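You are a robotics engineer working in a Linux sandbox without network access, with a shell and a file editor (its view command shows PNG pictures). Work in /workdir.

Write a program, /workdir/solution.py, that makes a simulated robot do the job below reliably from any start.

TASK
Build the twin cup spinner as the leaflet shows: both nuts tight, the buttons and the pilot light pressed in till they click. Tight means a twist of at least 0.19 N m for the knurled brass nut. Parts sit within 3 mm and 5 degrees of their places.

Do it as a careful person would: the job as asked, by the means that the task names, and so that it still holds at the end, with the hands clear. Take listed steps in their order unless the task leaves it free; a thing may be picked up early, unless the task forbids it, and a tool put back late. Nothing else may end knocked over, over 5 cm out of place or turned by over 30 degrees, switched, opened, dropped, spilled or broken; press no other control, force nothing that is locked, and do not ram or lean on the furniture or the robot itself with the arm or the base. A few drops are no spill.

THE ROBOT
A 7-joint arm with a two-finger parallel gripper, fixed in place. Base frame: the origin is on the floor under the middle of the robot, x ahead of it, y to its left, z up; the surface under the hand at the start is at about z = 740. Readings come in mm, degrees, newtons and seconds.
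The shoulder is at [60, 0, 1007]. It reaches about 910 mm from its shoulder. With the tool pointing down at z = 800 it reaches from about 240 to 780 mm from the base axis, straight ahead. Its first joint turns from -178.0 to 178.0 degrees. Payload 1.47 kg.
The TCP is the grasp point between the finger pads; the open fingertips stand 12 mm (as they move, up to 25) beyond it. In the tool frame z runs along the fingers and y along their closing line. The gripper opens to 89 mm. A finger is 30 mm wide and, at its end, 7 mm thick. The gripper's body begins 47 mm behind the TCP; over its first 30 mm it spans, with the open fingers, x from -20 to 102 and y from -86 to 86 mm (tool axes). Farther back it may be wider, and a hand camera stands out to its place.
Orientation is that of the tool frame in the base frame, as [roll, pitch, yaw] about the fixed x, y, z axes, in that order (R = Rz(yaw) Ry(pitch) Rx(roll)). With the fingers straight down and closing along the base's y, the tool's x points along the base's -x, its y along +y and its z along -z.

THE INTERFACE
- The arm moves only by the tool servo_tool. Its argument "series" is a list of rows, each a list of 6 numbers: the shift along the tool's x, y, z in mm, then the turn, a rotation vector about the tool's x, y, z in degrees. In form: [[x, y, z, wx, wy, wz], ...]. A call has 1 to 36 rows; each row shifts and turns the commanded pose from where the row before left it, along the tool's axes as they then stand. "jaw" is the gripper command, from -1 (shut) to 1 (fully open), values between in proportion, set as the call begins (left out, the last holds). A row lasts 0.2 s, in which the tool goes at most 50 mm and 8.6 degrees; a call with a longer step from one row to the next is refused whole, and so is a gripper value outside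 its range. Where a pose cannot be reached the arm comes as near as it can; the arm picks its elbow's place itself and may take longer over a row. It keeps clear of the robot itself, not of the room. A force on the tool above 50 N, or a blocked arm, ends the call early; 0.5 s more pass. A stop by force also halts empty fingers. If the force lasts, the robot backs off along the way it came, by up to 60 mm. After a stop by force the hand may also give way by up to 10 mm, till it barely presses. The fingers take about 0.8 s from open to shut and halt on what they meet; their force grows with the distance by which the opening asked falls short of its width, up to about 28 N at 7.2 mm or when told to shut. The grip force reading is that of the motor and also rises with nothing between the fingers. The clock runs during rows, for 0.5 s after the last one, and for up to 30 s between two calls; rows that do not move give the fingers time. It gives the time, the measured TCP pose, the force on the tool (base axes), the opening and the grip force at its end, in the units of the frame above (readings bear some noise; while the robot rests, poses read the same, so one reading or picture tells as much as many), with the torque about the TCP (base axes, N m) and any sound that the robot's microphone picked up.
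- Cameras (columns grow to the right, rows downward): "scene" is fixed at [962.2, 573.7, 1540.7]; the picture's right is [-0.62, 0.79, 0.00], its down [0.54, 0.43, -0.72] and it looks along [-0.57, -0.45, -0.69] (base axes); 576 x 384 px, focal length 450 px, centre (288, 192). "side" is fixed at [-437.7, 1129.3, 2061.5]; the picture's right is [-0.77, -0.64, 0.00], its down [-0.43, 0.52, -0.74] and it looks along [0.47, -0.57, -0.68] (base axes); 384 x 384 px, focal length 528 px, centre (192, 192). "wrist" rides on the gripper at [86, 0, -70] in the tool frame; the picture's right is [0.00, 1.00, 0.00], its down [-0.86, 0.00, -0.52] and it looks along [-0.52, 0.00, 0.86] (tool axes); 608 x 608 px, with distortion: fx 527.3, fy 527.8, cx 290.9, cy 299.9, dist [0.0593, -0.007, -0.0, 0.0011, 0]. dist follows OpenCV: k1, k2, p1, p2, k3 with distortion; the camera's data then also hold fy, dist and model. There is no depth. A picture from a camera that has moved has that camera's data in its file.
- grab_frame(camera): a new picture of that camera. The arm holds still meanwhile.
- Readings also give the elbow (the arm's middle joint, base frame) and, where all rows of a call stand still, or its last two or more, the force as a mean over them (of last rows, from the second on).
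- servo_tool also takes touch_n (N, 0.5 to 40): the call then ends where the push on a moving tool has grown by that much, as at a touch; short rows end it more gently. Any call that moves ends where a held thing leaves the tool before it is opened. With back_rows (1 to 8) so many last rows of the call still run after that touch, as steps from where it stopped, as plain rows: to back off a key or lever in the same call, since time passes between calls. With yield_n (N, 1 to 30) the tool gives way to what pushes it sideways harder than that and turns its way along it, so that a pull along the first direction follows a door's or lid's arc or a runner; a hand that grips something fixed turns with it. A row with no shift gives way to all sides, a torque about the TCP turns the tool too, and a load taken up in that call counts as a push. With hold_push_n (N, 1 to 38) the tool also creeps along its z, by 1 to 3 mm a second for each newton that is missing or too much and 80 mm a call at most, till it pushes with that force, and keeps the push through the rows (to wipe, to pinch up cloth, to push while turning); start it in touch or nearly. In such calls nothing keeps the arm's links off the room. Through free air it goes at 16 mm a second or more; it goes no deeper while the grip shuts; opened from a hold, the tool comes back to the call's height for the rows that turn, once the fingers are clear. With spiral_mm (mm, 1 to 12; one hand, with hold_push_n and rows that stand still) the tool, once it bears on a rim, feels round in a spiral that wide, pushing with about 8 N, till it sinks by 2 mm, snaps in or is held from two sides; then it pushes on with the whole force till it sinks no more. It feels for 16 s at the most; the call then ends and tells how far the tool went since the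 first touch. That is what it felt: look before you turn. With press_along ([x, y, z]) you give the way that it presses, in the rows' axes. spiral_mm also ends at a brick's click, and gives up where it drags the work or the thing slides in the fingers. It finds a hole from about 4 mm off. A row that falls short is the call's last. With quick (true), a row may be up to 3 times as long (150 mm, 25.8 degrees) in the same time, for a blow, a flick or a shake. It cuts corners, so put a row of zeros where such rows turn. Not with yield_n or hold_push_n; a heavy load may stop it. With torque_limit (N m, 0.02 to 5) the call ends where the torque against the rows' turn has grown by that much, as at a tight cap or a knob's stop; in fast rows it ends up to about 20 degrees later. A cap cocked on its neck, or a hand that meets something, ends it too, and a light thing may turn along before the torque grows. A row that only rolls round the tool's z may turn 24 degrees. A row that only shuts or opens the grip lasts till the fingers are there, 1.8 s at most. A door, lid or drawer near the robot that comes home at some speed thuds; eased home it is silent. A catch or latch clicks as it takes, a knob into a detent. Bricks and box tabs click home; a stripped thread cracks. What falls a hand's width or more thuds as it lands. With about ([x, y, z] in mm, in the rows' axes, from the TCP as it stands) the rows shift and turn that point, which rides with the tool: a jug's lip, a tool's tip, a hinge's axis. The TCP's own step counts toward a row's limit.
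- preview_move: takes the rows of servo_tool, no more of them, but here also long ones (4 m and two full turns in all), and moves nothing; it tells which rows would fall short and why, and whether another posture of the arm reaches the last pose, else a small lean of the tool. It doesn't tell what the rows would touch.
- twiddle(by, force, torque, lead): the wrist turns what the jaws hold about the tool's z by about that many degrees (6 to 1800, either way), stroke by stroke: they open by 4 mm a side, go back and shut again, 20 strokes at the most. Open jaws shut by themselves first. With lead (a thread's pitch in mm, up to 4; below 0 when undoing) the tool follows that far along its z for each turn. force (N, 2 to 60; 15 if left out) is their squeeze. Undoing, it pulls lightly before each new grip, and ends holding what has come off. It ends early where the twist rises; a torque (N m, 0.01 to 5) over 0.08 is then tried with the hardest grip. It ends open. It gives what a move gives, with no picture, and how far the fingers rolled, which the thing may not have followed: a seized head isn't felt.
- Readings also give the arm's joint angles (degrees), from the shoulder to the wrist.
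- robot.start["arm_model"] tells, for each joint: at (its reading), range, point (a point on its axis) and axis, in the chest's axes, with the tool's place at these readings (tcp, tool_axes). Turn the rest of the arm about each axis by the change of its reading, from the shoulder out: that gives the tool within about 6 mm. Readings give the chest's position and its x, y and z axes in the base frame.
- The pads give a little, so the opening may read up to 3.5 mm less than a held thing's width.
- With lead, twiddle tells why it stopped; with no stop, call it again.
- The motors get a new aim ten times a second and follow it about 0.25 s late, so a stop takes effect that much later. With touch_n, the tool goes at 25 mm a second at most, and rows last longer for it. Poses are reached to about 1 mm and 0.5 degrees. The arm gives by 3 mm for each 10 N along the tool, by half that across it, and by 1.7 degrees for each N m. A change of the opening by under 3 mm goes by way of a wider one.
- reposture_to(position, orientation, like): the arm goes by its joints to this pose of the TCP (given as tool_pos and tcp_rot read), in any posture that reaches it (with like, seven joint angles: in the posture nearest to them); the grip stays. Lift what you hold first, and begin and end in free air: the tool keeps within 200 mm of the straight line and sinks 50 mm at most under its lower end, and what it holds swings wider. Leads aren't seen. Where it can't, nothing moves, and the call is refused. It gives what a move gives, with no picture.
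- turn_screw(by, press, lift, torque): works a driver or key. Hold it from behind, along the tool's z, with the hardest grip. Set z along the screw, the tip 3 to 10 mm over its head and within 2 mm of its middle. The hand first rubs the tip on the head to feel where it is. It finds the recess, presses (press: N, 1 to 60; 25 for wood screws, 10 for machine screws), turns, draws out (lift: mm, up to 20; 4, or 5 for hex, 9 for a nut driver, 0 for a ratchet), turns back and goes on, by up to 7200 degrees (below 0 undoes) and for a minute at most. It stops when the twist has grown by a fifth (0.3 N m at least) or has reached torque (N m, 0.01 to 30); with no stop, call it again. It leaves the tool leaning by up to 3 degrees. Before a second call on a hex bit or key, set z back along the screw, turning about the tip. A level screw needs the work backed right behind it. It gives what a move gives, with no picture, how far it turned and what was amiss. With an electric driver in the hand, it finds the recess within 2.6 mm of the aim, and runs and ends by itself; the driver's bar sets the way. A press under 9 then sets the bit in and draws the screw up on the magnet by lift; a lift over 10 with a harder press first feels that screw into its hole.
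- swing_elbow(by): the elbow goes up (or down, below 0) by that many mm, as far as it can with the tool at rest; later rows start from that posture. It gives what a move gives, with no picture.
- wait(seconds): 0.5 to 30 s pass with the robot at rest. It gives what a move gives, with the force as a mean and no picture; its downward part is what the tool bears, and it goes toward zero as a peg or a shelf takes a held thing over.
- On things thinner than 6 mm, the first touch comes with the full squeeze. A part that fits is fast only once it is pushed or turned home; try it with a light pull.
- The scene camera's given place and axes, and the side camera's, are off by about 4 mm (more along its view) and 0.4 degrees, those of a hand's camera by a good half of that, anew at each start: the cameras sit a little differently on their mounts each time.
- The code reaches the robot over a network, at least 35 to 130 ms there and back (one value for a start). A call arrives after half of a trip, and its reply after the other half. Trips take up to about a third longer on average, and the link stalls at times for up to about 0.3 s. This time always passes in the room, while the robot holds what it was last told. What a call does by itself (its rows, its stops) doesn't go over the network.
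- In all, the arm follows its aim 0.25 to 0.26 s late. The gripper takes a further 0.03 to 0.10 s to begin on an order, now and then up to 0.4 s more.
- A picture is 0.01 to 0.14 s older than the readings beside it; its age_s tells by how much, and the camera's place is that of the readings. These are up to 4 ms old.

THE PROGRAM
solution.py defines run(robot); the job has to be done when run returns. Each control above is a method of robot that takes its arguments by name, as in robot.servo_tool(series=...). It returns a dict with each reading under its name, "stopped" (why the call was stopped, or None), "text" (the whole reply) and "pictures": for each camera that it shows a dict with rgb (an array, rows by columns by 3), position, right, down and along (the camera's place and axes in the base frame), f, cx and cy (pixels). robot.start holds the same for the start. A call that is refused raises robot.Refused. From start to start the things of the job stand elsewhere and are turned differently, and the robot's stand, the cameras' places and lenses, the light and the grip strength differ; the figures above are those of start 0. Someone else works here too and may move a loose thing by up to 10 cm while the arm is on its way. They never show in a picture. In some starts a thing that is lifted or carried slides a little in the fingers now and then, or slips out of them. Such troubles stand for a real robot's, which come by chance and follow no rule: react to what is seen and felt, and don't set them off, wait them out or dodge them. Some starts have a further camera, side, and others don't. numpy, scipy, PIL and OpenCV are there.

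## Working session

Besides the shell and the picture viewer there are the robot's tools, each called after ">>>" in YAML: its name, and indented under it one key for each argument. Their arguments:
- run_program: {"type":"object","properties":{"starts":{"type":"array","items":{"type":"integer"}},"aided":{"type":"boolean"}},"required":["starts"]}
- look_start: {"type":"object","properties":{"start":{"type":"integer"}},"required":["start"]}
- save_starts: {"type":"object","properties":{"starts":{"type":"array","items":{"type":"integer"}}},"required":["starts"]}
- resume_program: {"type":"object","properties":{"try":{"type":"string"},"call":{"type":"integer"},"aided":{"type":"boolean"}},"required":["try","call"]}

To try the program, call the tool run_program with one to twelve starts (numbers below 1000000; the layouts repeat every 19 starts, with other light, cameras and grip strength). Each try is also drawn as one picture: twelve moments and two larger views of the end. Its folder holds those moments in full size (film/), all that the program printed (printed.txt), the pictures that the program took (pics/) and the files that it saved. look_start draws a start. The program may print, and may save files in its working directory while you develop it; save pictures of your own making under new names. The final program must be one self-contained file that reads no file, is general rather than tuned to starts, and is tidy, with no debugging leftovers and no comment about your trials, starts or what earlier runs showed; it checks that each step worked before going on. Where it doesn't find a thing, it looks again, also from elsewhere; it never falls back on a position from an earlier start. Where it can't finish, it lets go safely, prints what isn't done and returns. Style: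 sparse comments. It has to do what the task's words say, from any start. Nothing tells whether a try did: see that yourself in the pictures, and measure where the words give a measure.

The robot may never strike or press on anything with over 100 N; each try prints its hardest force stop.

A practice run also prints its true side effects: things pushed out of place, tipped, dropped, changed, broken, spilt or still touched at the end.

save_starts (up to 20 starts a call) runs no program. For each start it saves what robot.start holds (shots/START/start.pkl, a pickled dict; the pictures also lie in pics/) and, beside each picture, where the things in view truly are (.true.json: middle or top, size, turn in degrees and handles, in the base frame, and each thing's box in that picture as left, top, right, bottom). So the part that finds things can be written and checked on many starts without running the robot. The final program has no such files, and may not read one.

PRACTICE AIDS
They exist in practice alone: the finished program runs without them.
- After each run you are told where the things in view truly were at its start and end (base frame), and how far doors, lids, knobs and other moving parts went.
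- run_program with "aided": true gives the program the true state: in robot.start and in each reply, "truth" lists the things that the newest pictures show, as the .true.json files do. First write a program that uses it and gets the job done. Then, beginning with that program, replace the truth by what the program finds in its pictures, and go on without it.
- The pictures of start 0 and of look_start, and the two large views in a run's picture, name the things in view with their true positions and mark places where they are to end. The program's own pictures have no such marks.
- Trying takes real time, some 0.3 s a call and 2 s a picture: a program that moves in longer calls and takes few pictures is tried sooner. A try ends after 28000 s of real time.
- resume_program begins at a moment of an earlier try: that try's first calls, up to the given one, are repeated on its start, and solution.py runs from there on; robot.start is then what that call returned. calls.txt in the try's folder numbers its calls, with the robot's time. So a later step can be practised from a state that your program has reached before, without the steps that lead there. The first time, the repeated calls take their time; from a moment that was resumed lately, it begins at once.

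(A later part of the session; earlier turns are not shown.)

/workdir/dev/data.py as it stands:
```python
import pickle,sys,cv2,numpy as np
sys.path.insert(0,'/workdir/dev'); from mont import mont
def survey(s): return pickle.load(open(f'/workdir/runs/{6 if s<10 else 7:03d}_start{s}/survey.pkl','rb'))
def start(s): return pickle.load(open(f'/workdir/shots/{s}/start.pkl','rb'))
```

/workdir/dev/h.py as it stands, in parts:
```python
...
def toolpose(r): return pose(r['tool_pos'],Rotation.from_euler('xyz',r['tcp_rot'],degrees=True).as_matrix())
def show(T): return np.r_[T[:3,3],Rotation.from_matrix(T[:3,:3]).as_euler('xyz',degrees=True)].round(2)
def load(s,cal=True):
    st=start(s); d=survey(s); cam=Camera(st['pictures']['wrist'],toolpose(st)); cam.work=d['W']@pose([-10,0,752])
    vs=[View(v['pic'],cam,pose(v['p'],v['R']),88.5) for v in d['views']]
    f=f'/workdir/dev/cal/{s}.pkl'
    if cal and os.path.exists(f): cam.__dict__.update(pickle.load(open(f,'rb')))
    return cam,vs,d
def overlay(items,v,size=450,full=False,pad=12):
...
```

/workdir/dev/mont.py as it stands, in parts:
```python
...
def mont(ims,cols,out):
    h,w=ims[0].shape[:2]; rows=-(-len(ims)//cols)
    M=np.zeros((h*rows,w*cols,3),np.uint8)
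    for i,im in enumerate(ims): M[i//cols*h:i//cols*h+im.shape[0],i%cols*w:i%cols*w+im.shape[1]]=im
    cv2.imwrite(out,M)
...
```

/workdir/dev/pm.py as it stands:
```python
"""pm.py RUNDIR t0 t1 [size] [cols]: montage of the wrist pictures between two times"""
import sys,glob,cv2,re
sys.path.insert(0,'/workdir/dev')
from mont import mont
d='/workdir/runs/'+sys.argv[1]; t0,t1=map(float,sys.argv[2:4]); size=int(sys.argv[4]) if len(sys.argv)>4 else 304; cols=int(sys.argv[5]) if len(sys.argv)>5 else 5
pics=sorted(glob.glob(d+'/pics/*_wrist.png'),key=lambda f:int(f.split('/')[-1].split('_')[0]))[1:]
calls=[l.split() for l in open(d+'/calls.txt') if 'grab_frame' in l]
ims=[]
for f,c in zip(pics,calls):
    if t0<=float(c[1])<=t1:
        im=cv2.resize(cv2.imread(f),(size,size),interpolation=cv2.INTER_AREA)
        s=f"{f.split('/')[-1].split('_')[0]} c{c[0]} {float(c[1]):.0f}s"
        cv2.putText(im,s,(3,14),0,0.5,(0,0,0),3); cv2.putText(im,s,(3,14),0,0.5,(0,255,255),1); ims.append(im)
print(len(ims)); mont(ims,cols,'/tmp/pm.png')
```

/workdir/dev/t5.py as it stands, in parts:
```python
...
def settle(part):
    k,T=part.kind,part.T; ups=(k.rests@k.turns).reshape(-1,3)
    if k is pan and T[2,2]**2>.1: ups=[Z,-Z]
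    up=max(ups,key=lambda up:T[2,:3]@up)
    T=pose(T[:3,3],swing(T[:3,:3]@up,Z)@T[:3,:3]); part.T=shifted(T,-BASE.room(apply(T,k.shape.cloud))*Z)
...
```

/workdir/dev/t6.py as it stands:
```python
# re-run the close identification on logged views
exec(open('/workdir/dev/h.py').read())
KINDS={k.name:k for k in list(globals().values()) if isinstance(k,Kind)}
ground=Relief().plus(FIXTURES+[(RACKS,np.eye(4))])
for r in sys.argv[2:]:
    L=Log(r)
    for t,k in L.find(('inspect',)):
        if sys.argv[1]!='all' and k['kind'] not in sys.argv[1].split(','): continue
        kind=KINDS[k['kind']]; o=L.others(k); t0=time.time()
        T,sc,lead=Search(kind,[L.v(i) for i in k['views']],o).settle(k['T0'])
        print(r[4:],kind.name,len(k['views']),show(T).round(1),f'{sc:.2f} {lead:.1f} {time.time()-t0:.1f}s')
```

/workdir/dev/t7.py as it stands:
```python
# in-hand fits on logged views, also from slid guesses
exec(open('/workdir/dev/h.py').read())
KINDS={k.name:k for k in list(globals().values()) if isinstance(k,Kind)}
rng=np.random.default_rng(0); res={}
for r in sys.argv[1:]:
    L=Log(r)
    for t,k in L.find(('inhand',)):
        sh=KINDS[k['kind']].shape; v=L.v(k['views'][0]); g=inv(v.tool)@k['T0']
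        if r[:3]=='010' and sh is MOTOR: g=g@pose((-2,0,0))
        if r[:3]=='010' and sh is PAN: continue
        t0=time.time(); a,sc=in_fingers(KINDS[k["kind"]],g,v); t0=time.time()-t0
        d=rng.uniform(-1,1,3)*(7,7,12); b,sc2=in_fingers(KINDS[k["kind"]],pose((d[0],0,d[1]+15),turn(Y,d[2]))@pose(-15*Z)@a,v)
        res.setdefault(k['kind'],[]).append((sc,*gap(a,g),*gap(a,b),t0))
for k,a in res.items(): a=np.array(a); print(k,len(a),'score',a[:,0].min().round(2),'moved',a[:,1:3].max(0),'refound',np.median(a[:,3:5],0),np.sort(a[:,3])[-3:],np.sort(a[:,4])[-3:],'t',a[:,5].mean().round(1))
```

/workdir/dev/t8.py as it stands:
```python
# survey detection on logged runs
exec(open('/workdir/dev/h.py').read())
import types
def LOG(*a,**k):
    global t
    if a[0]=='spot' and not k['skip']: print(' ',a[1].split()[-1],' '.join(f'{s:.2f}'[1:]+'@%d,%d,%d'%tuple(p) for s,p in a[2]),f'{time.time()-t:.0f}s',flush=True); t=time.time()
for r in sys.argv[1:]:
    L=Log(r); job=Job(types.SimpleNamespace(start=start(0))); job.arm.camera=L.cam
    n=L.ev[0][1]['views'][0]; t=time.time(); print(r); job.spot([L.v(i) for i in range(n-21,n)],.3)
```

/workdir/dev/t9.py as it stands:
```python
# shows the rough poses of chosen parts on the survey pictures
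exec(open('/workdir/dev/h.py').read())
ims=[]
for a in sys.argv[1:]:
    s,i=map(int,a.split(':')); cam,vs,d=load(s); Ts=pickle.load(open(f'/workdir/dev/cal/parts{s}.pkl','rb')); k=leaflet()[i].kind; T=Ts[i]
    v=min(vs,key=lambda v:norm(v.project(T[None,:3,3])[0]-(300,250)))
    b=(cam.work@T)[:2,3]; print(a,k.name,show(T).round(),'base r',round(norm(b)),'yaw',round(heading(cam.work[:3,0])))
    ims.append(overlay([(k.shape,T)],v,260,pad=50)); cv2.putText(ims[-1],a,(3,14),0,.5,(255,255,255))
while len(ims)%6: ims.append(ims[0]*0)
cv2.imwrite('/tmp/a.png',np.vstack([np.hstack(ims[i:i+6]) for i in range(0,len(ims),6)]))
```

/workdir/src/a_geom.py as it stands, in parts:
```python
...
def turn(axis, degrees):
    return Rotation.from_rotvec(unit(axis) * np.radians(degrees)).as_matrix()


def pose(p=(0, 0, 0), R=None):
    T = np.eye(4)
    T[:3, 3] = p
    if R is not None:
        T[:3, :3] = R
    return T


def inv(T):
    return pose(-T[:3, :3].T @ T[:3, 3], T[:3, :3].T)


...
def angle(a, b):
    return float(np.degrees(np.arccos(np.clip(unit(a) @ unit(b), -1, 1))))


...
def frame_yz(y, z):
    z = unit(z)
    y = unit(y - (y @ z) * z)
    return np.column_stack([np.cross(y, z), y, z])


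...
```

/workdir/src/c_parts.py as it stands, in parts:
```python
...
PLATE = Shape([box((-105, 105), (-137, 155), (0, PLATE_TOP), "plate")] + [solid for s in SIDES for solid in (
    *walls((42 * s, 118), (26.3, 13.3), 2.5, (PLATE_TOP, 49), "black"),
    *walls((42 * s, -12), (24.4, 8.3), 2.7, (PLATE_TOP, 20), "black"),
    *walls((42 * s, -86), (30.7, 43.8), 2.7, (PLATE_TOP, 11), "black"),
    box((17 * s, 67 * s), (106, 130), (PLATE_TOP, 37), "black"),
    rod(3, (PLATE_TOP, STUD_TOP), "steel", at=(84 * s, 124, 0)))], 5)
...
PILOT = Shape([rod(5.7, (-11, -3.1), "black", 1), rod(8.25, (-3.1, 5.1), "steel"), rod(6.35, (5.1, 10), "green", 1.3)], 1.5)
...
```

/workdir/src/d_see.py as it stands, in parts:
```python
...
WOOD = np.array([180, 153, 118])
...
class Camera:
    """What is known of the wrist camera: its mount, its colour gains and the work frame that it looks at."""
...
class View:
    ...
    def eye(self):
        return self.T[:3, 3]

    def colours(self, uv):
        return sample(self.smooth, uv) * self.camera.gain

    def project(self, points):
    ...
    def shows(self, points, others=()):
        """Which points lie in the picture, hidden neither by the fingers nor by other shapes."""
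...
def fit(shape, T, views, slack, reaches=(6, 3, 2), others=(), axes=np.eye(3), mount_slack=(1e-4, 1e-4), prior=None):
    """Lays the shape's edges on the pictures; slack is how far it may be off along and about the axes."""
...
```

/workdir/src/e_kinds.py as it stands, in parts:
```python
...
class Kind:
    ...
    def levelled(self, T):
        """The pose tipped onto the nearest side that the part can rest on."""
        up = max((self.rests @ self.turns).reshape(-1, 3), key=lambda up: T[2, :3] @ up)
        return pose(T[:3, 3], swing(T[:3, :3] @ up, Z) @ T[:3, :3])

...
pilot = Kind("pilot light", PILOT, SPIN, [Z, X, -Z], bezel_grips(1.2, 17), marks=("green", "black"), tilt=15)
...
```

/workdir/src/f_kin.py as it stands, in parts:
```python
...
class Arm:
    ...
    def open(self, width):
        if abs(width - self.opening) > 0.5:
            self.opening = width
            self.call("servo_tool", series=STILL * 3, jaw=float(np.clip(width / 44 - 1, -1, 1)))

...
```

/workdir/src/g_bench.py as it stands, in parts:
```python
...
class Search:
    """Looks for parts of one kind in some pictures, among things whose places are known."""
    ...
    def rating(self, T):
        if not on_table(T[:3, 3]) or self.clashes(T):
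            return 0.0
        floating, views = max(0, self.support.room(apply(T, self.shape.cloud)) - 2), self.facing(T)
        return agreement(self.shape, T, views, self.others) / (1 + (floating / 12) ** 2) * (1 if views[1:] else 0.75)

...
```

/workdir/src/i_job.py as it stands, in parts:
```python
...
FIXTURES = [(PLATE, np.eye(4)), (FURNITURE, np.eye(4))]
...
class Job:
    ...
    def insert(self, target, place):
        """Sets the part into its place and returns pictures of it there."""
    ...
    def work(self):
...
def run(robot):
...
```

View /tmp/a.png

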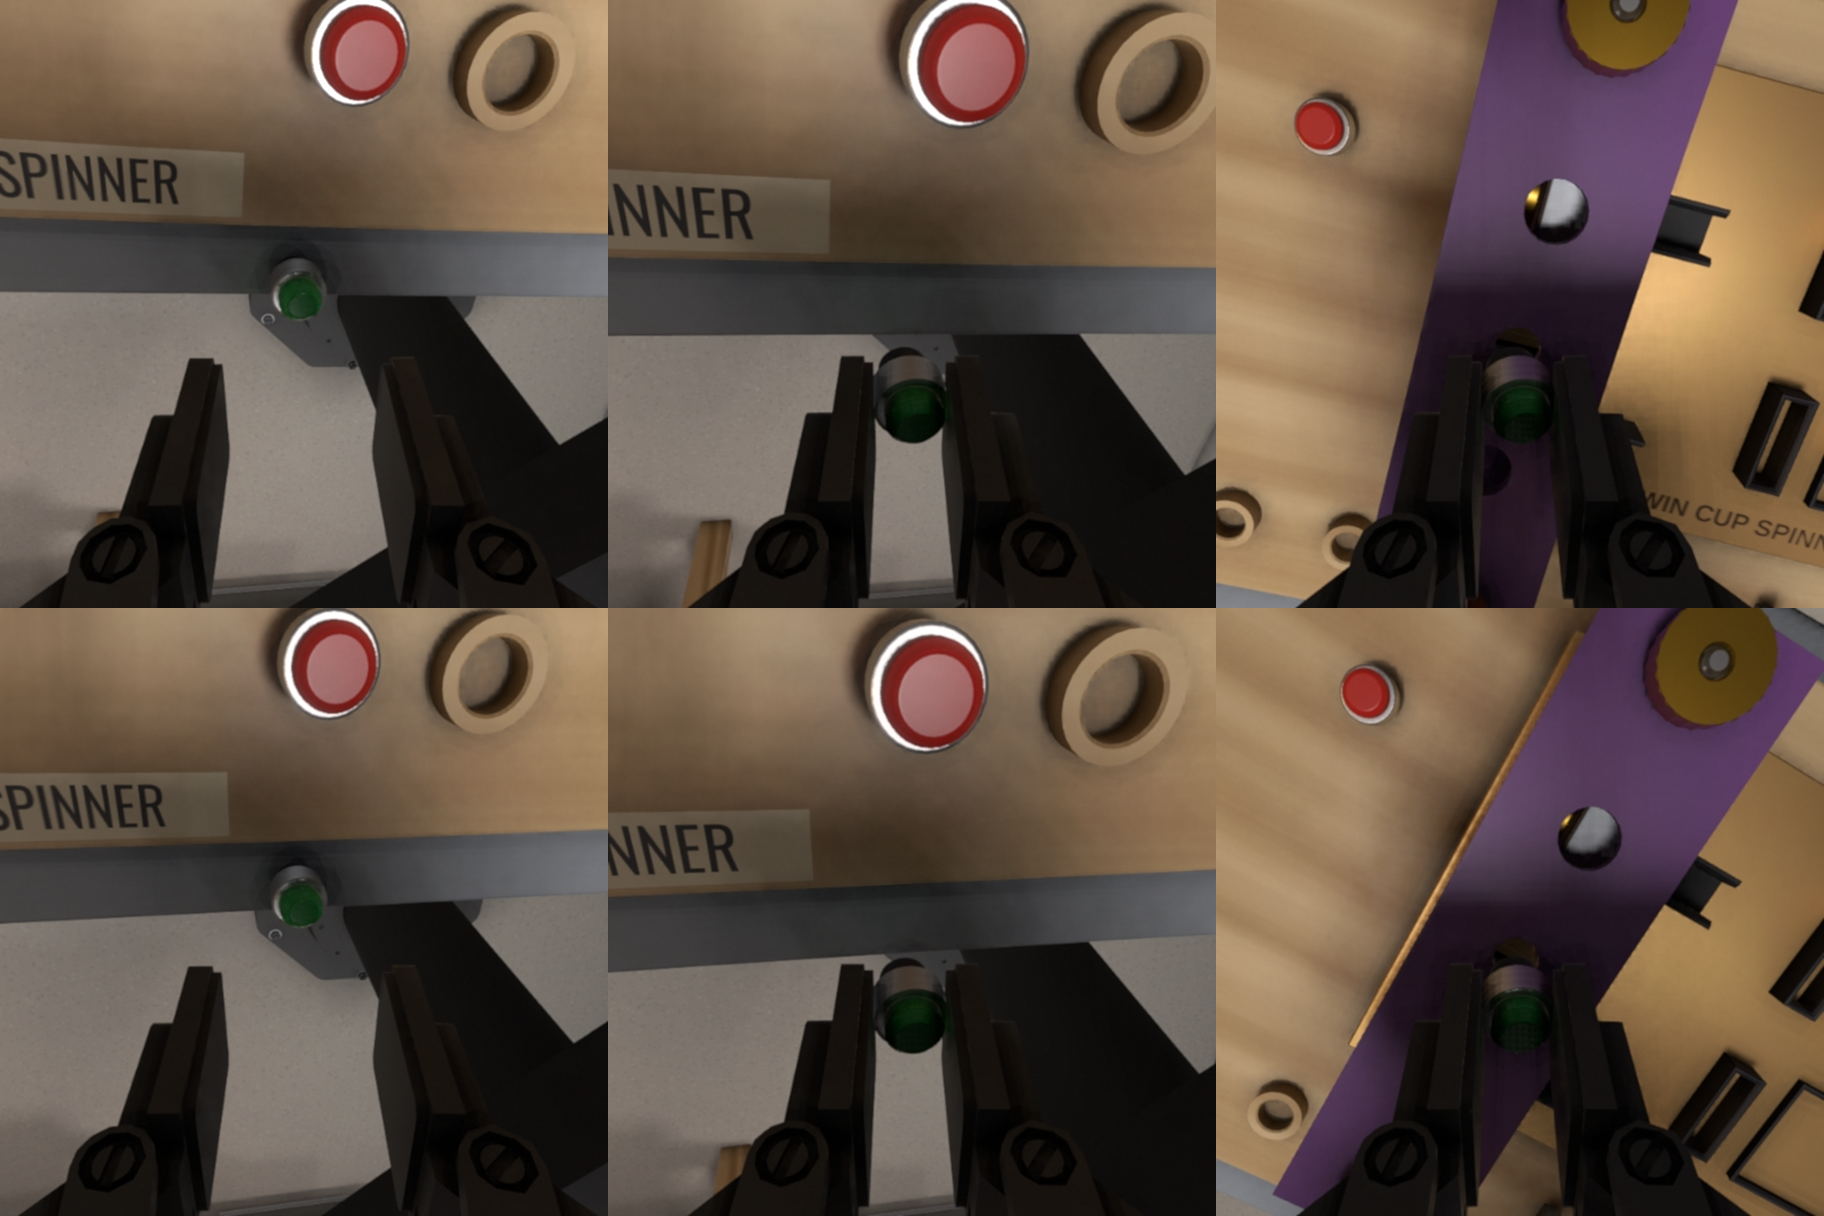

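View /workdir/runs/024_start92/film.png

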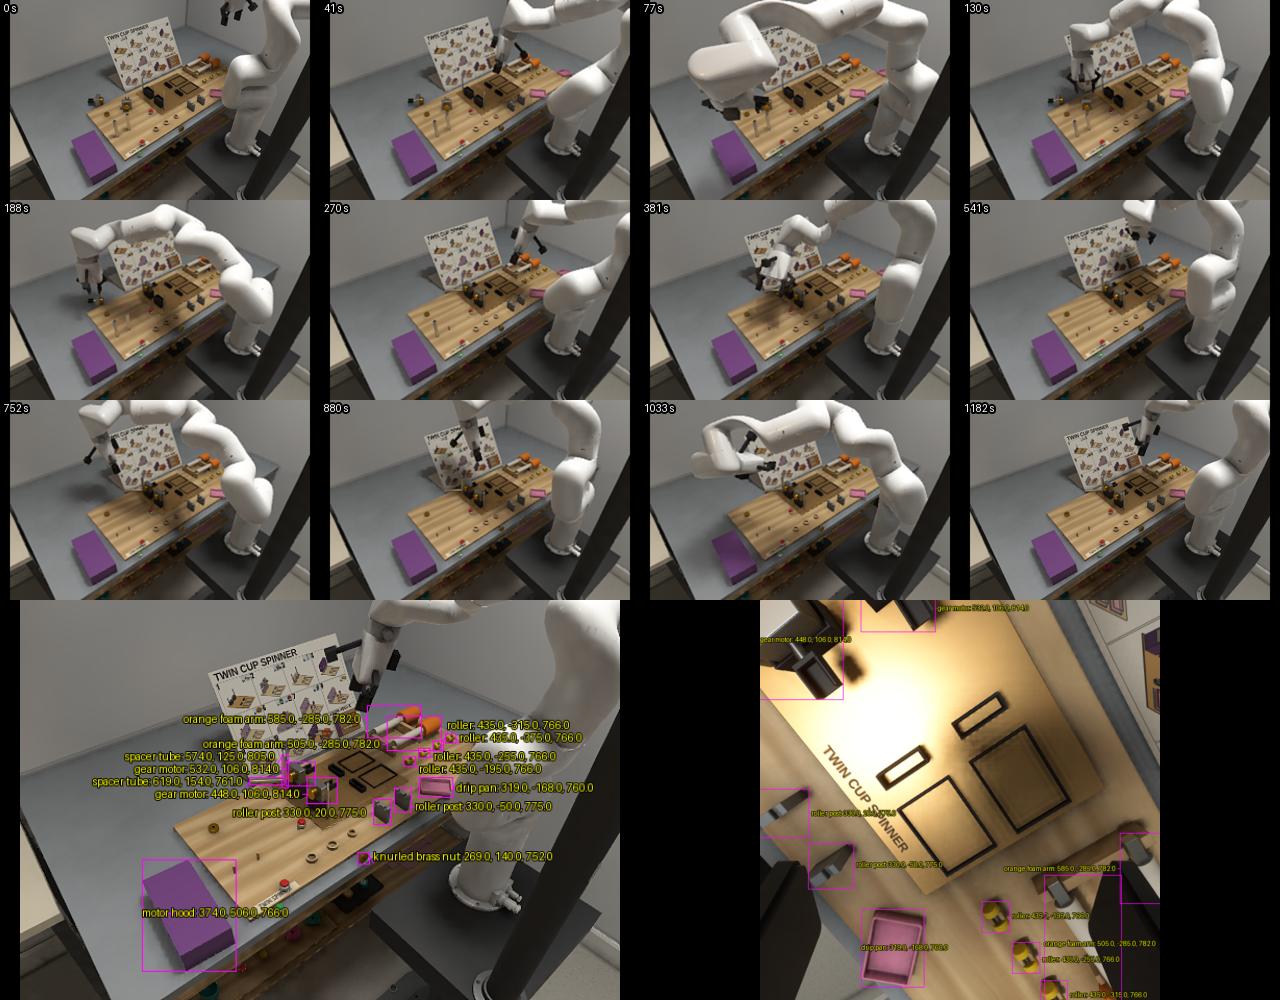

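View /workdir/runs/024_start96/film.png

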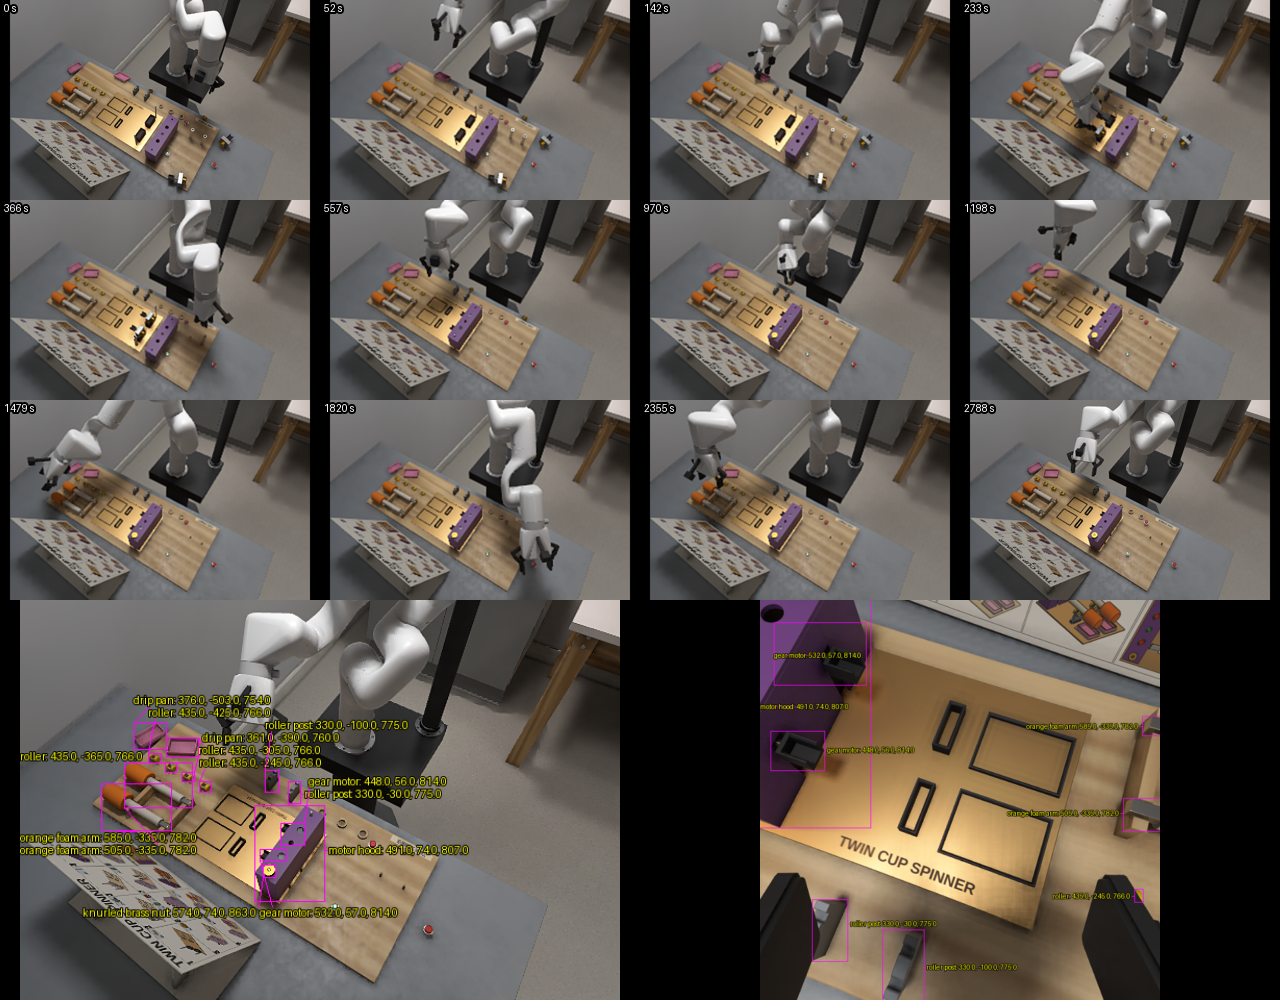

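```bash
cd /workdir && grep twiddle runs/024_start96/calls.txt; cat dev/drop.py dev/h.py dev/t5.py | head -150
```

```text
432 744.4 s twiddle
445 824.6 s twiddle
454 871.0 s twiddle

# ---- dev: let go of one part of each kind on the way
import random
_RNG, _DROPPED, _travel, _b2 = random.Random(), set(), Job.travel, Job.build
def _t(self, goal, planner=None):
    arm = self.arm
    if self.held and self.held.kind.name not in _DROPPED and _RNG.random() < (0.35 if self.held.kind is hood else 0.6):
        _DROPPED.add(self.held.kind.name)
        first, legs = self.planner().way(goal, [apply(self.grasp, self.held.kind.shape.cloud[::2])])
        u = _RNG.uniform(-0.8, 0.8)
        arm.move(between(arm.aim, first, min(1, max(0.01, 1 + u / 0.6))), 35)
        if u > 0.05: arm.follow(legs.reshape(-1, 4, 4)[:1 + int(u * 24 * len(legs))], 30)
        LOG('DROP', self.held.kind.name, SHOW(arm.tool @ self.grasp))
        try: arm.open(min(88, arm.width + 5))
        finally: arm.call('wait', seconds=0.5); arm.open(0)
        raise Trouble('dropped')
    return _travel(self, goal, planner)
Job.travel = _t
def _b3(self, place):
    if 'seeded' not in _ST: _ST['seeded'] = _RNG.seed(str(self.arm.robot.start['tool_pos']) + str(self.arm.robot.start['ft_force']))
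    if place.tries > 9 or _ST.get('lost', 0) > 1:
        LOG('SKIPPED', place.kind.name); _ST['lost'] = 0
        place.part = min((p for p in self.loose if p.kind is place.kind), key=lambda p: 1e4 if p.T is None else gap(p.T, place.T)[0]); place.kind = Kind('skipped', PLATE, SAME, [Z], [])
        for p in self.places:
            if p.host is place: p.host = None; p.tries = 9
        return
    try: return _b2(self, place)
    except Trouble as e:
        _ST['lost'] = _ST.get('lost', 0) + 1 if 'not found' in str(e) or 'no way to take' in str(e) else 0
        raise
Job.build = _b3
print = lambda *a: LOG('PRINT', *a)
import time,glob,os
exec(open('/workdir/dev/data.py').read())
for f in sorted(glob.glob('/workdir/src/*.py')): exec(compile(open(f).read(),f,'exec'))
np.set_printoptions(precision=2,suppress=True,linewidth=160)
def toolpose(r): return pose(r['tool_pos'],Rotation.from_euler('xyz',r['tcp_rot'],degrees=True).as_matrix())
def show(T): return np.r_[T[:3,3],Rotation.from_matrix(T[:3,:3]).as_euler('xyz',degrees=True)].round(2)
def load(s,cal=True):
    st=start(s); d=survey(s); cam=Camera(st['pictures']['wrist'],toolpose(st)); cam.work=d['W']@pose([-10,0,752])
    vs=[View(v['pic'],cam,pose(v['p'],v['R']),88.5) for v in d['views']]
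    f=f'/workdir/dev/cal/{s}.pkl'
    if cal and os.path.exists(f): cam.__dict__.update(pickle.load(open(f,'rb')))
    return cam,vs,d
def overlay(items,v,size=450,full=False,pad=12):
    uvs=[v.project(apply(T,sh.outline(apply(inv(T),v.eye),1/v.focal[0])[0])) for sh,T in items]
    uv=np.vstack(uvs); uv=uv[((uv>0)&(uv<607)).all(1)]
    if full or len(uv)<2: c=np.array([304,304.]); h=304
    else: c=(uv.min(0)+uv.max(0))/2; h=(uv.max(0)-uv.min(0)).max()/2+pad
    k=size/2/h
    im=cv2.warpAffine((255*(v.rgb[:,:,::-1]/255)**.75).astype(np.uint8),np.array([[k,0,k*(h-c[0])],[0,k,k*(h-c[1])]]),(size,size),flags=cv2.INTER_CUBIC)
    for u in (uv-c+h)*k: cv2.circle(im,tuple((u*16).astype(int)),14,(255,255,0),-1,cv2.LINE_AA,4)
    return im
class Log:
    def __init__(s,run):
        s.d=d=pickle.load(open(f'/workdir/runs/{run}/log.pkl','rb')); s.cam=Camera.__new__(Camera); s.cam.__dict__.update(d['cam']); s._v={}
        s.ev=d['ev']
    def v(s,i):
        if i not in s._v:
            e=s.d['views'][i]; s._v[i]=View({**e['pic'],'rgb':cv2.imdecode(e['pic']['rgb'],1)},s.cam,e['hand'],e['width']); s._v[i].id=i
        return s._v[i]
    def find(s,tag=None,kind=None): return [(t,k) for t,k in s.ev if (tag is None or t in tag) and (kind is None or k['kind']==kind)]
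    def others(s,k): return FIXTURES+[(globals()[n],T) for n,T in k.get('others',[])]
import types
def restore(run,key):
    L=Log(run); st=dict(L.d['start']); st['pictures']=start(0)['pictures']; job=Job(types.SimpleNamespace(start=st)); job.arm.camera=L.cam
    S=L.d['snap'][key]
    for p,T in zip(job.parts,S['parts']): p.T=None if T is None else np.array(T)
    for p,i in zip(job.places,S['places']): p.part=None if i is None else job.parts[i]
    job.arm.commanded=np.array(S['commanded']); return L,job
def scene(s,i=0):
    cam,vs,d=load(s); job=Job(types.SimpleNamespace(start=start(s))); job.arm.camera=cam
    for p,T in zip(job.parts,pickle.load(open(f'/workdir/dev/cal/parts{s}.pkl','rb'))): p.T=T
    for place,part in list(zip(job.places,job.parts))[:i]: part.T=place.T; place.part=part
    return job,job.parts[i],job.places[i]
def plan_view(job,x=(-260,300),y=(-480,600),k=.5):
    z=job.planner().relief.z; im=cv2.applyColorMap(np.clip(22*np.sqrt(z+13),0,255).astype(np.uint8),cv2.COLORMAP_TURBO)
    sh=apply(inv(job.arm.camera.work),job.arm.kinematics.points[0])[:2]-Relief.CORNER
    for r in (260,720,840): cv2.circle(im,(int(sh[1]),int(sh[0])),r,(255,255,255),1)
    im=im[x[0]+450:x[1]+450,y[0]+750:y[1]+750][::-1,::-1]
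    return cv2.resize(im,None,fx=k,fy=k,interpolation=cv2.INTER_AREA)
# dry run of the whole job with a kinematic robot and perfect sight
exec(open('/workdir/dev/h.py').read())
def LOG(*a,**k): pass
def SHOW(T): return []
def TEXT(T): return 0
INL=[]
BASE=Relief().plus(FIXTURES)
def snap(part):
    k,T=part.kind,part.T
    if k in(pan,post,hood,nut) and T[2,2]<-.5: T=T@pose(R=FLIP)
    up=max((k.rests@k.turns).reshape(-1,3),key=lambda up:T[2,:3]@up)
    if angle(T[:3,:3]@up,Z)<(10 if k.shape.radius<40 else 3):
        T=pose(T[:3,3],swing(T[:3,:3]@up,Z)@T[:3,:3]); r=BASE.room(apply(T,k.shape.cloud))
        if abs(r)<4 or k is nut: T=shifted(T,-r*Z)
    part.T=T
def settle(part):
    k,T=part.kind,part.T; ups=(k.rests@k.turns).reshape(-1,3)
    if k is pan and T[2,2]**2>.1: ups=[Z,-Z]
    up=max(ups,key=lambda up:T[2,:3]@up)
    T=pose(T[:3,3],swing(T[:3,:3]@up,Z)@T[:3,:3]); part.T=shifted(T,-BASE.room(apply(T,k.shape.cloud))*Z)
fit=lambda shape,T,*a,**k:T
agreement=lambda *a,**k:1.
in_fingers=lambda kind,g,v:(g,1.)
Search.__init__=lambda s,*a:None
Search.settle=lambda s,T:(T,1.,99)
Job.absent=lambda *a:False
def mock(job):
    job.notes=[]; arm=job.arm; K=arm.kinematics; arm.reading=dict(arm.reading,stopped=None)
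    def put(T,q):
        arm.commanded=T; arm.reading.update({'tool_pos':T[:3,3],'tcp_rot':Rotation.from_matrix(T[:3,:3]).as_euler('xyz',degrees=True),'joint angles':np.degrees(q)})
    T=arm.camera.work@pose((-60,0,300),FLIP); put(T,K.solve([T])[0][0])
    def follow(path,step,**o):
        for T in paced([arm.aim,*path],40):
            T=arm.camera.work@T; q,r=K.solve([T],seed=arm.joints,spare=0)
            if gap(K.forward(q)[0][0],T)[0]>3: job.notes.append('SHORT%s'%np.degrees(q[0]).round()); job.odd=True; raise Trouble('short')
            put(T,q[0])
        return False
    def reposture(q): put(K.forward(q[None])[0][0],q)
    def open_(w): arm.opening=w; arm.reading['width']=w or job.w
    def feel(c,**k):
        if 'about' in k: job.notes.append('WIND'); job.odd=True
        return 'torque asked for'
    arm.follow,arm.reposture,arm.open,arm.feel,arm.call=follow,reposture,open_,feel,lambda *a,**k:None
    def twist(d,l): job.notes.append('WIND'); job.odd=True; follow([pose(arm.aim[:3,3],turn(Z,-a)@arm.aim[:3,:3]) for a in np.linspace(0,d,9)[1:]],9); return True
    arm.twist=twist
    arm.picture=lambda:types.SimpleNamespace(eye=(arm.tool@arm.camera.mount)[:3,3],tool=arm.tool)
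    def take(part,m,views):
        job.cur=part; job.w=m.grip.width; job.notes.append('%s(%s w%d+%d c%d lean %d>%d up %d)'%(part.kind.name.split()[-1],'F' if m.final else '%d,%d'%tuple(m.target[:2,3]),m.grip.width,m.opening-m.grip.width,m.grip.cost,angle((m.start@m.grip.T)[:3,2],-Z)+.5,angle((m.target@m.grip.T)[:3,2],-Z)+.5,angle(m.target[:3,2],Z)+.5))
        job.odd|= m.grip.cost>100 or len(job.notes)>2; Job.take(job,part,m,views); INL.append((part.kind.name,norm(to_middle(m.start[:3,3])),norm(to_middle(arm.aim[:3,3]))))
    def set_down(T): Job.set_down(job,T); settle(job.cur)
    def push(part,stroke): job.notes.append('SHOVE'); job.odd=True; job.w=0; Job.push(job,part,stroke)
    def press(part,place): job.w=0; arm.heard="snap"; Job.press(job,part,place)
    job.take,job.set_down,job.push,job.press=take,set_down,push,press
    job.lower=lambda tool:arm.move(shifted(tool,PROUD.get(job.held.kind,0)*(tool[2,3]>100)*Z)) or 0
def solve(job,place,tries=7):
    job.notes.clear(); job.odd=False; t=time.time()
    part=min((p for p in job.loose if p.kind is place.kind),key=lambda p:gap(p.T,place.T)[0]); T=part.T
    for n in range(tries):
        try: job.build(place)
        except Trouble as e:
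            job.notes.append('<%s>'%e); job.odd=True; job.shunned.append(job.latest); job.held=None
            if 'no way to take' in str(e): break
        if place.part: break
    ok=bool(place.part)
    if not ok: part.T=place.T; place.part=part
    return ok,'%s %s %s tilt %d: %s %ds'%('  ' if ok else '**',part.kind.name,T[:3,3].round().astype(int),angle(T[:3,2],Z),' '.join(job.notes),time.time()-t)
def prepared(s,i=0):
    job=scene(s,i)[0]; mock(job); ref=scene(0)[0]
    for p,r in list(zip(job.parts,ref.parts))[i:]:
```

```bash
cd /workdir && python3 dev/pm.py 024_start96 900 1080 266 6; awk '$2>900 && $2<1040' runs/024_start96/calls.txt | awk '{printf "%s:%s:%s ",$1,$2,substr($4,1,3)}'; sed -n '/^def prepared/,$p' dev/t5.py; head -3 dev/t6.py dev/t7.py dev/t8.py dev/t2[0-4].py dev/t3[0-4].py dev/falls.py | grep -v exec | cut -c1-160
```

```text
25
478:900.8:ser 479:901.0:pre 480:901.4:pre 481:902.4:ser 482:902.7:pre 483:903.7:ser 484:904.8:wai 485:904.9:gra 486:906.9:rep 487:908.0:wai 488:908.1:gra 489:910.8:rep 490:911.9:wai 491:912.1:gra 492:914.3:rep 493:915.4:wai 494:915.6:gra 495:920.9:rep 496:922.0:wai 497:922.1:gra 498:924.9:rep 499:926.0:wai 500:926.1:gra 501:931.9:rep 502:933.0:wai 503:933.1:gra 504:938.9:ser 505:944.5:rep 506:945.7:wai 507:945.8:gra 508:949.1:ser 509:950.7:ser 510:953.0:ser 511:954.1:wai 512:954.2:gra 513:956.4:ser 514:958.3:ser 515:959.9:wai 516:960.2:pre 517:960.4:pre 518:960.7:pre 519:960.9:pre 520:961.8:ser 521:962.0:pre 522:962.8:ser 523:963.1:pre 524:963.4:pre 525:964.2:ser 526:964.4:pre 527:965.2:ser 528:965.5:pre 529:965.7:pre 530:966.0:pre 531:967.0:ser 532:967.3:pre 533:968.3:ser 534:968.5:pre 535:968.7:pre 536:969.8:ser 537:970.0:pre 538:971.0:ser 539:972.0:ser 540:976.8:ser 541:978.2:ser 542:980.5:ser 543:981.8:rep 544:983.6:ser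 545:984.7:wai 546:984.8:gra 547:986.6:rep 548:988.2:rep 549:989.4:wai 550:989.5:gra 551:992.6:ser 552:994.4:rep 553:995.5:wai 554:995.6:gra 555:999.5:rep 556:1000.7:wai 557:1000.8:gra 558:1003.1:rep 559:1004.2:wai 560:1004.3:gra 561:1006.9:rep 562:1008.0:wai 563:1008.1:gra 564:1010.8:rep 565:1012.5:ser 566:1013.6:wai 567:1013.7:gra 568:1015.5:rep 569:1017.1:rep 570:1018.2:wai 571:1018.4:gra 572:1025.0:ser 573:1026.8:rep 574:1028.5:rep 575:1029.5:ser 576:1030.6:wai 577:1030.7:gra 578:1034.0:ser 579:1035.6:ser 580:1037.8:ser 581:1039.0:wai 582:1039.1:gra def prepared(s,i=0):
    job=scene(s,i)[0]; mock(job); ref=scene(0)[0]
    for p,r in list(zip(job.parts,ref.parts))[i:]:
        if p.T is None or p.kind in (roller,post): p.T=r.T
        snap(p)
    return job
if 't5' in sys.argv[0]:
  for s in map(int,sys.argv[1:]):
    job=prepared(s); print(s)
    for p in job.parts:
        if p.precarious: job.notes.clear(); job.odd=0; job.clear_away(p); print('  early',job.notes)
    for place in job.places:
        ok,txt=solve(job,place)
        if job.odd or not ok: print(txt,flush=True)
  for k in dict.fromkeys(r[0] for r in INL): print(k,np.mean([r[1:] for r in INL if r[0]==k],0),end='; ')
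  print(len(INL))
==> dev/t6.py <==
# re-run the close identification on logged views
KINDS={k.name:k for k in list(globals().values()) if isinstance(k,Kind)}

==> dev/t7.py <==
# in-hand fits on logged views, also from slid guesses
KINDS={k.name:k for k in list(globals().values()) if isinstance(k,Kind)}

==> dev/t8.py <==
# survey detection on logged runs
import types

==> dev/t20.py <==
import sys; A=sys.argv[1:]; sys.argv=['x']
L,job=restore(A[0],int(A[1])); mock(job)

==> dev/t21.py <==
import sys; A=sys.argv[1:]; sys.argv=['x']
L,job=restore('018_start34',106); mock(job)

==> dev/t22.py <==
import sys; A=sys.argv[1:]; sys.argv=['x']
L,job=restore('020_start53',206); mock(job); sh=job.arm.shoulder

==> dev/t23.py <==
L=Log('020_start53'); t,k=[e for e in L.find(('inspect',),'hood')][0]; vs=[L.v(i) for i in k['views']]
print(show(k['T0']),show(k['T']))

==> dev/t24.py <==
# duel: old vs new on logged inspections
import sys

==> dev/t30.py <==
L=Log('021_start43')
ims=[]

==> dev/t31.py <==
import sys
KS={id(k.shape):k for k in (hood, foam_arm, pan, button, pilot, post, tube, motor, roller, nut)}

==> dev/t32.py <==
import sys
for run in sys.argv[1:]:

==> dev/t33.py <==
import re,sys
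num=lambda s:np.array(re.findall(r'-?[\d.]+(?:e[-+]\d+)?',s),float)

==> dev/t34.py <==
for run,key,qs in (('022_start67',105,[[-15.0, 79.6, 78.6, 150.3, 29.3, -31.5, -112.3],[-26.7, 73.5, 83.9, 157.5, 34.2, -25.8, -113.1]]),('022_start60',106,[[81
  L,job=restore(run,key); arm=job.arm; K=arm.kinematics; arm.reading=dict(arm.reading)

==> dev/falls.py <==
import glob,re,sys
num=lambda s:np.array(re.findall(r'-?[\d.]+(?:e[-+]\d+)?',s),float)
```

View /tmp/pm.png

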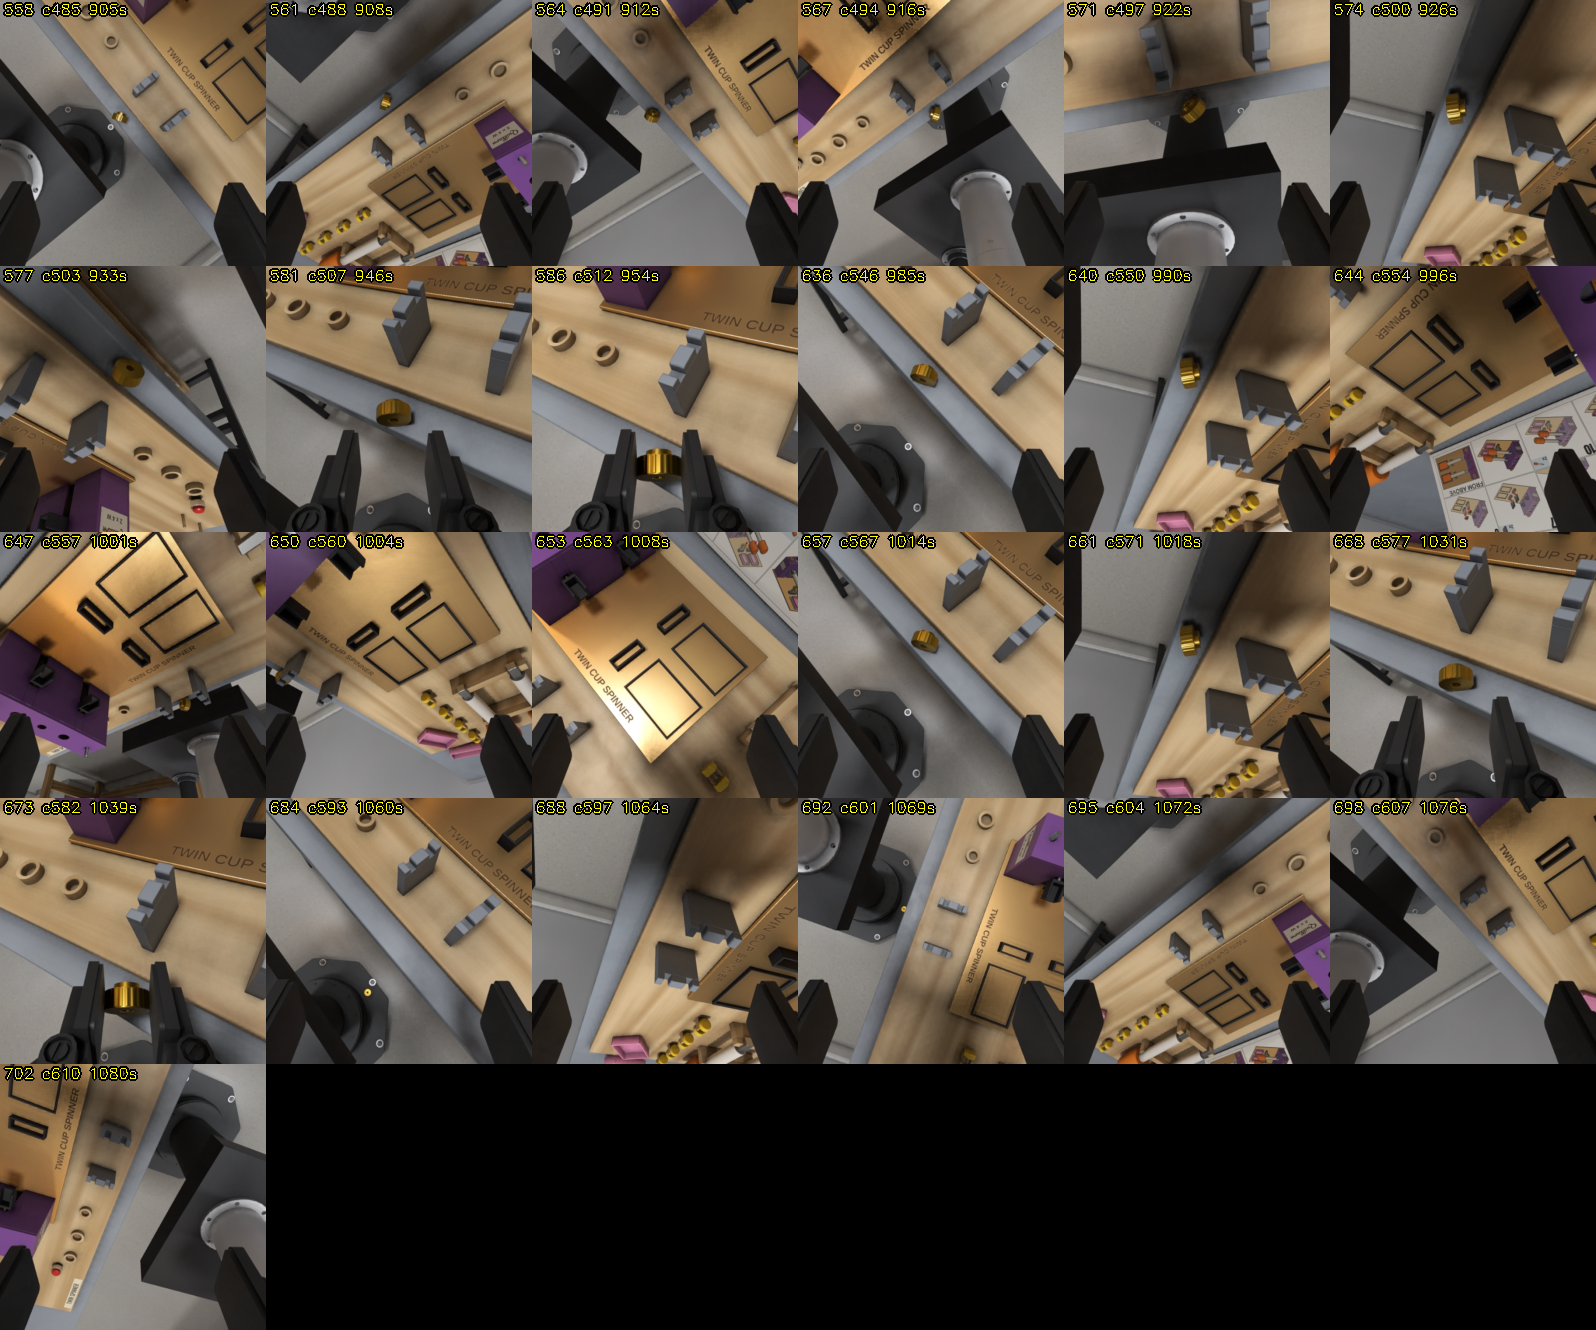

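```bash
cd /workdir && export OMP_NUM_THREADS=1 OPENBLAS_NUM_THREADS=1 && cat > dev/rp.py <<'E'
# rebuild views from the pics of a run with no log
exec(open('/workdir/dev/h.py').read())
import json
def LOG(*a,**k): pass
class Replay:
    def __init__(s,run,hoodxy,yaw):
        s.d=d=f'/workdir/runs/{run}/pics/'; s.ids=sorted(int(os.path.basename(f).split('_')[0]) for f in glob.glob(d+'*_wrist.png'))[1:]
        st=start(0); s.cam=cam=Camera(st['pictures']['wrist'],toolpose(st)); s.m0=cam.mount.copy(); s._v={}
        f=f'/tmp/cam_{run}.pkl'
        if os.path.exists(f): cam.__dict__.update(pickle.load(open(f,'rb'))); return
        cam.work=pose((*hoodxy,752),turn(Z,yaw))@pose((0,-124,0)); views=[s.v(i) for i in s.ids[:8]]
        for _ in range(2): cam.work=cam.work@fit(PLATE,np.eye(4),views,(8,8,8,.01,.01,2),(16,10,5,3),mount_slack=(4,.6))
        board = np.array([(x, y, 0.0) for x in range(-190, -115, 5) for y in range(-400, 400, 5)])
        logs = np.log(4 + np.vstack([view.colours(view.project(board))[view.shows(board)] for view in views]))
        wood = np.exp(np.median(logs - logs[:, 1:2], 0) + np.median(logs[:, 1])) - 4
        cam.gain = (WOOD / wood).astype(np.float32); pickle.dump(cam.__dict__,open(f,'wb'))
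    def v(s,i,w=88):
        if i not in s._v:
            p=json.load(open(s.d+f'{i:03d}_wrist.json')); p['rgb']=cv2.imread(s.d+f'{i:03d}_wrist.png')[:,:,::-1].copy()
            s._v[i]=View(p,s.cam,pose(p['position'],frame_yz(np.array(p['down']),p['along']))@inv(s.m0),w)
        return s._v[i]
E
cat > dev/u1.py <<'E'
exec(open('/workdir/dev/rp.py').read())
sys.path.insert(0,'/workdir/dev'); from mont import mont
R=Replay('024_start89',(329,505),45)
print([i for i in R.ids if 680<i<712])
ims=[]
for ids,pre,held in (([i for i in R.ids if 690<i<700],701,706),([774,777],781,786)):
    vs=[R.v(i) for i in ids]; S=Search(pilot,vs,FIXTURES); f=S.run(1); print([(round(a,2),show(T)) for a,T in f])
    T,sc,lead=S.settle(f[0][1]); print('settle',show(T),angle(T[:3,2],Z),sc)
    Lv=fit(PILOT,pilot.levelled(T),vs,(2,2,2,.01,.01,3),(3,2),FIXTURES); print('level',show(Lv),S.rating(Lv))
    Fr=fit(PILOT,Lv,vs,(2,2,2,10,10,3),(3,2),FIXTURES); print('free from level',show(Fr),angle(Fr[:3,2],Z),S.rating(Fr))
    ims+=[overlay([(PILOT,P)],v,300) for P in (T,Lv) for v in vs]
mont(ims,4,'/tmp/a.png')
E
sed -i '1a import sys' dev/u1.py; python3 dev/u1.py; head -4 dev/t9.py dev/t1[0-9].py | grep -v exec | cut -c1-170
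```

```text
[683, 686, 689, 693, 697, 701, 706, 711]
[(np.float64(0.74), array([-219.87,  276.37,   -1.07,   -6.13,   -1.13,   -4.45]))]
settle [-219.81  276.21   -1.03   -7.65   -1.8    -3.93] 7.857269789923713 0.7600380251544082
level [-219.97  276.98   -1.21   -0.      0.     -4.05] 0.7502731532082485
free from level [-220.07  276.95   -1.25   -0.67    0.94   -4.07] 1.1488608094039185 0.7682923159083437
[(np.float64(0.77), array([-217.56,  273.96,   -1.2 ,   -7.76,   -2.02,   -3.32]))]
settle [-217.57  273.89   -1.2    -8.75   -1.23    2.17] 8.831676726474617 0.7575408996035901
level [-217.75  274.67   -1.38   -0.      0.      2.07] 0.7566417176626085
free from level [-217.86  274.61   -1.42   -0.89    1.18    2.03] 1.4774292695722975 0.7591553855028352
==> dev/t9.py <==
# shows the rough poses of chosen parts on the survey pictures
ims=[]
for a in sys.argv[1:]:

==> dev/t10.py <==
# why a part cannot be taken
def scene(s,i):
    cam,vs,d=load(s); job=Job(types.SimpleNamespace(start=start(s))); job.arm.camera=cam

==> dev/t11.py <==
# dry runs from random dropped poses
import sys; A=sys.argv[1:]; sys.argv=['x']
from scipy.spatial import ConvexHull

==> dev/t12.py <==
L,job=restore('012_start14',4)
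part=job.parts[4]; place=job.places[4]
print(show(part.T), job.arm.shoulder)

==> dev/t13.py <==
BARE=Shape([rod(12.45, (-2.9, 7), "steel"), rod(7, (-7, -2.9), "steel")]+ [rod(3.7, (7 * s - 0.05, 7 * s + 0.05), "hole") for s in SIDES], 2)
bare=Kind('x',BARE,SPIN,[Z],[])
rng=np.random.default_rng(0)

==> dev/t14.py <==
for run in sys.argv[1:]:
    L=Log(run); seen=set()
    for t,k in L.find(('audit','inspect')):

==> dev/t15.py <==
L,job=restore('015_start31',104)
print(len(L.d['views']))
for ids in (range(67,71),range(71,91),range(95,115),range(131,151)):

==> dev/t16.py <==
# dry run from a logged state with a given part pose
import sys; A=sys.argv[1:]; sys.argv=['x']
L,job=restore(A[0],int(A[1])); mock(job)

==> dev/t17.py <==
import sys; seeds=sys.argv[1:]; rows=[]
src=open('/workdir/dev/t11.py').read().replace("part.T=T; ok,txt","part.T=T; hook(); ok,txt")
def hook():
    ims=[]; rows.append(ims); b=job.build

==> dev/t18.py <==
import sys; seeds=sys.argv[1:]
src=open('/workdir/dev/t11.py').read().replace("part.T=T; ok,txt=solve(job,place,8); print(seed,'L%d'%s,txt,flush=True)","part.T=T; hook()")
def hook():
    p=job.planner(part); takes=p.options(k,part.T,dict(enumerate(k.grips)))

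==> dev/t19.py <==
import re,collections
out,st=pickle.load(open('runs/019_start22/prev.pkl','rb'))
K=Kinematics(st)
```

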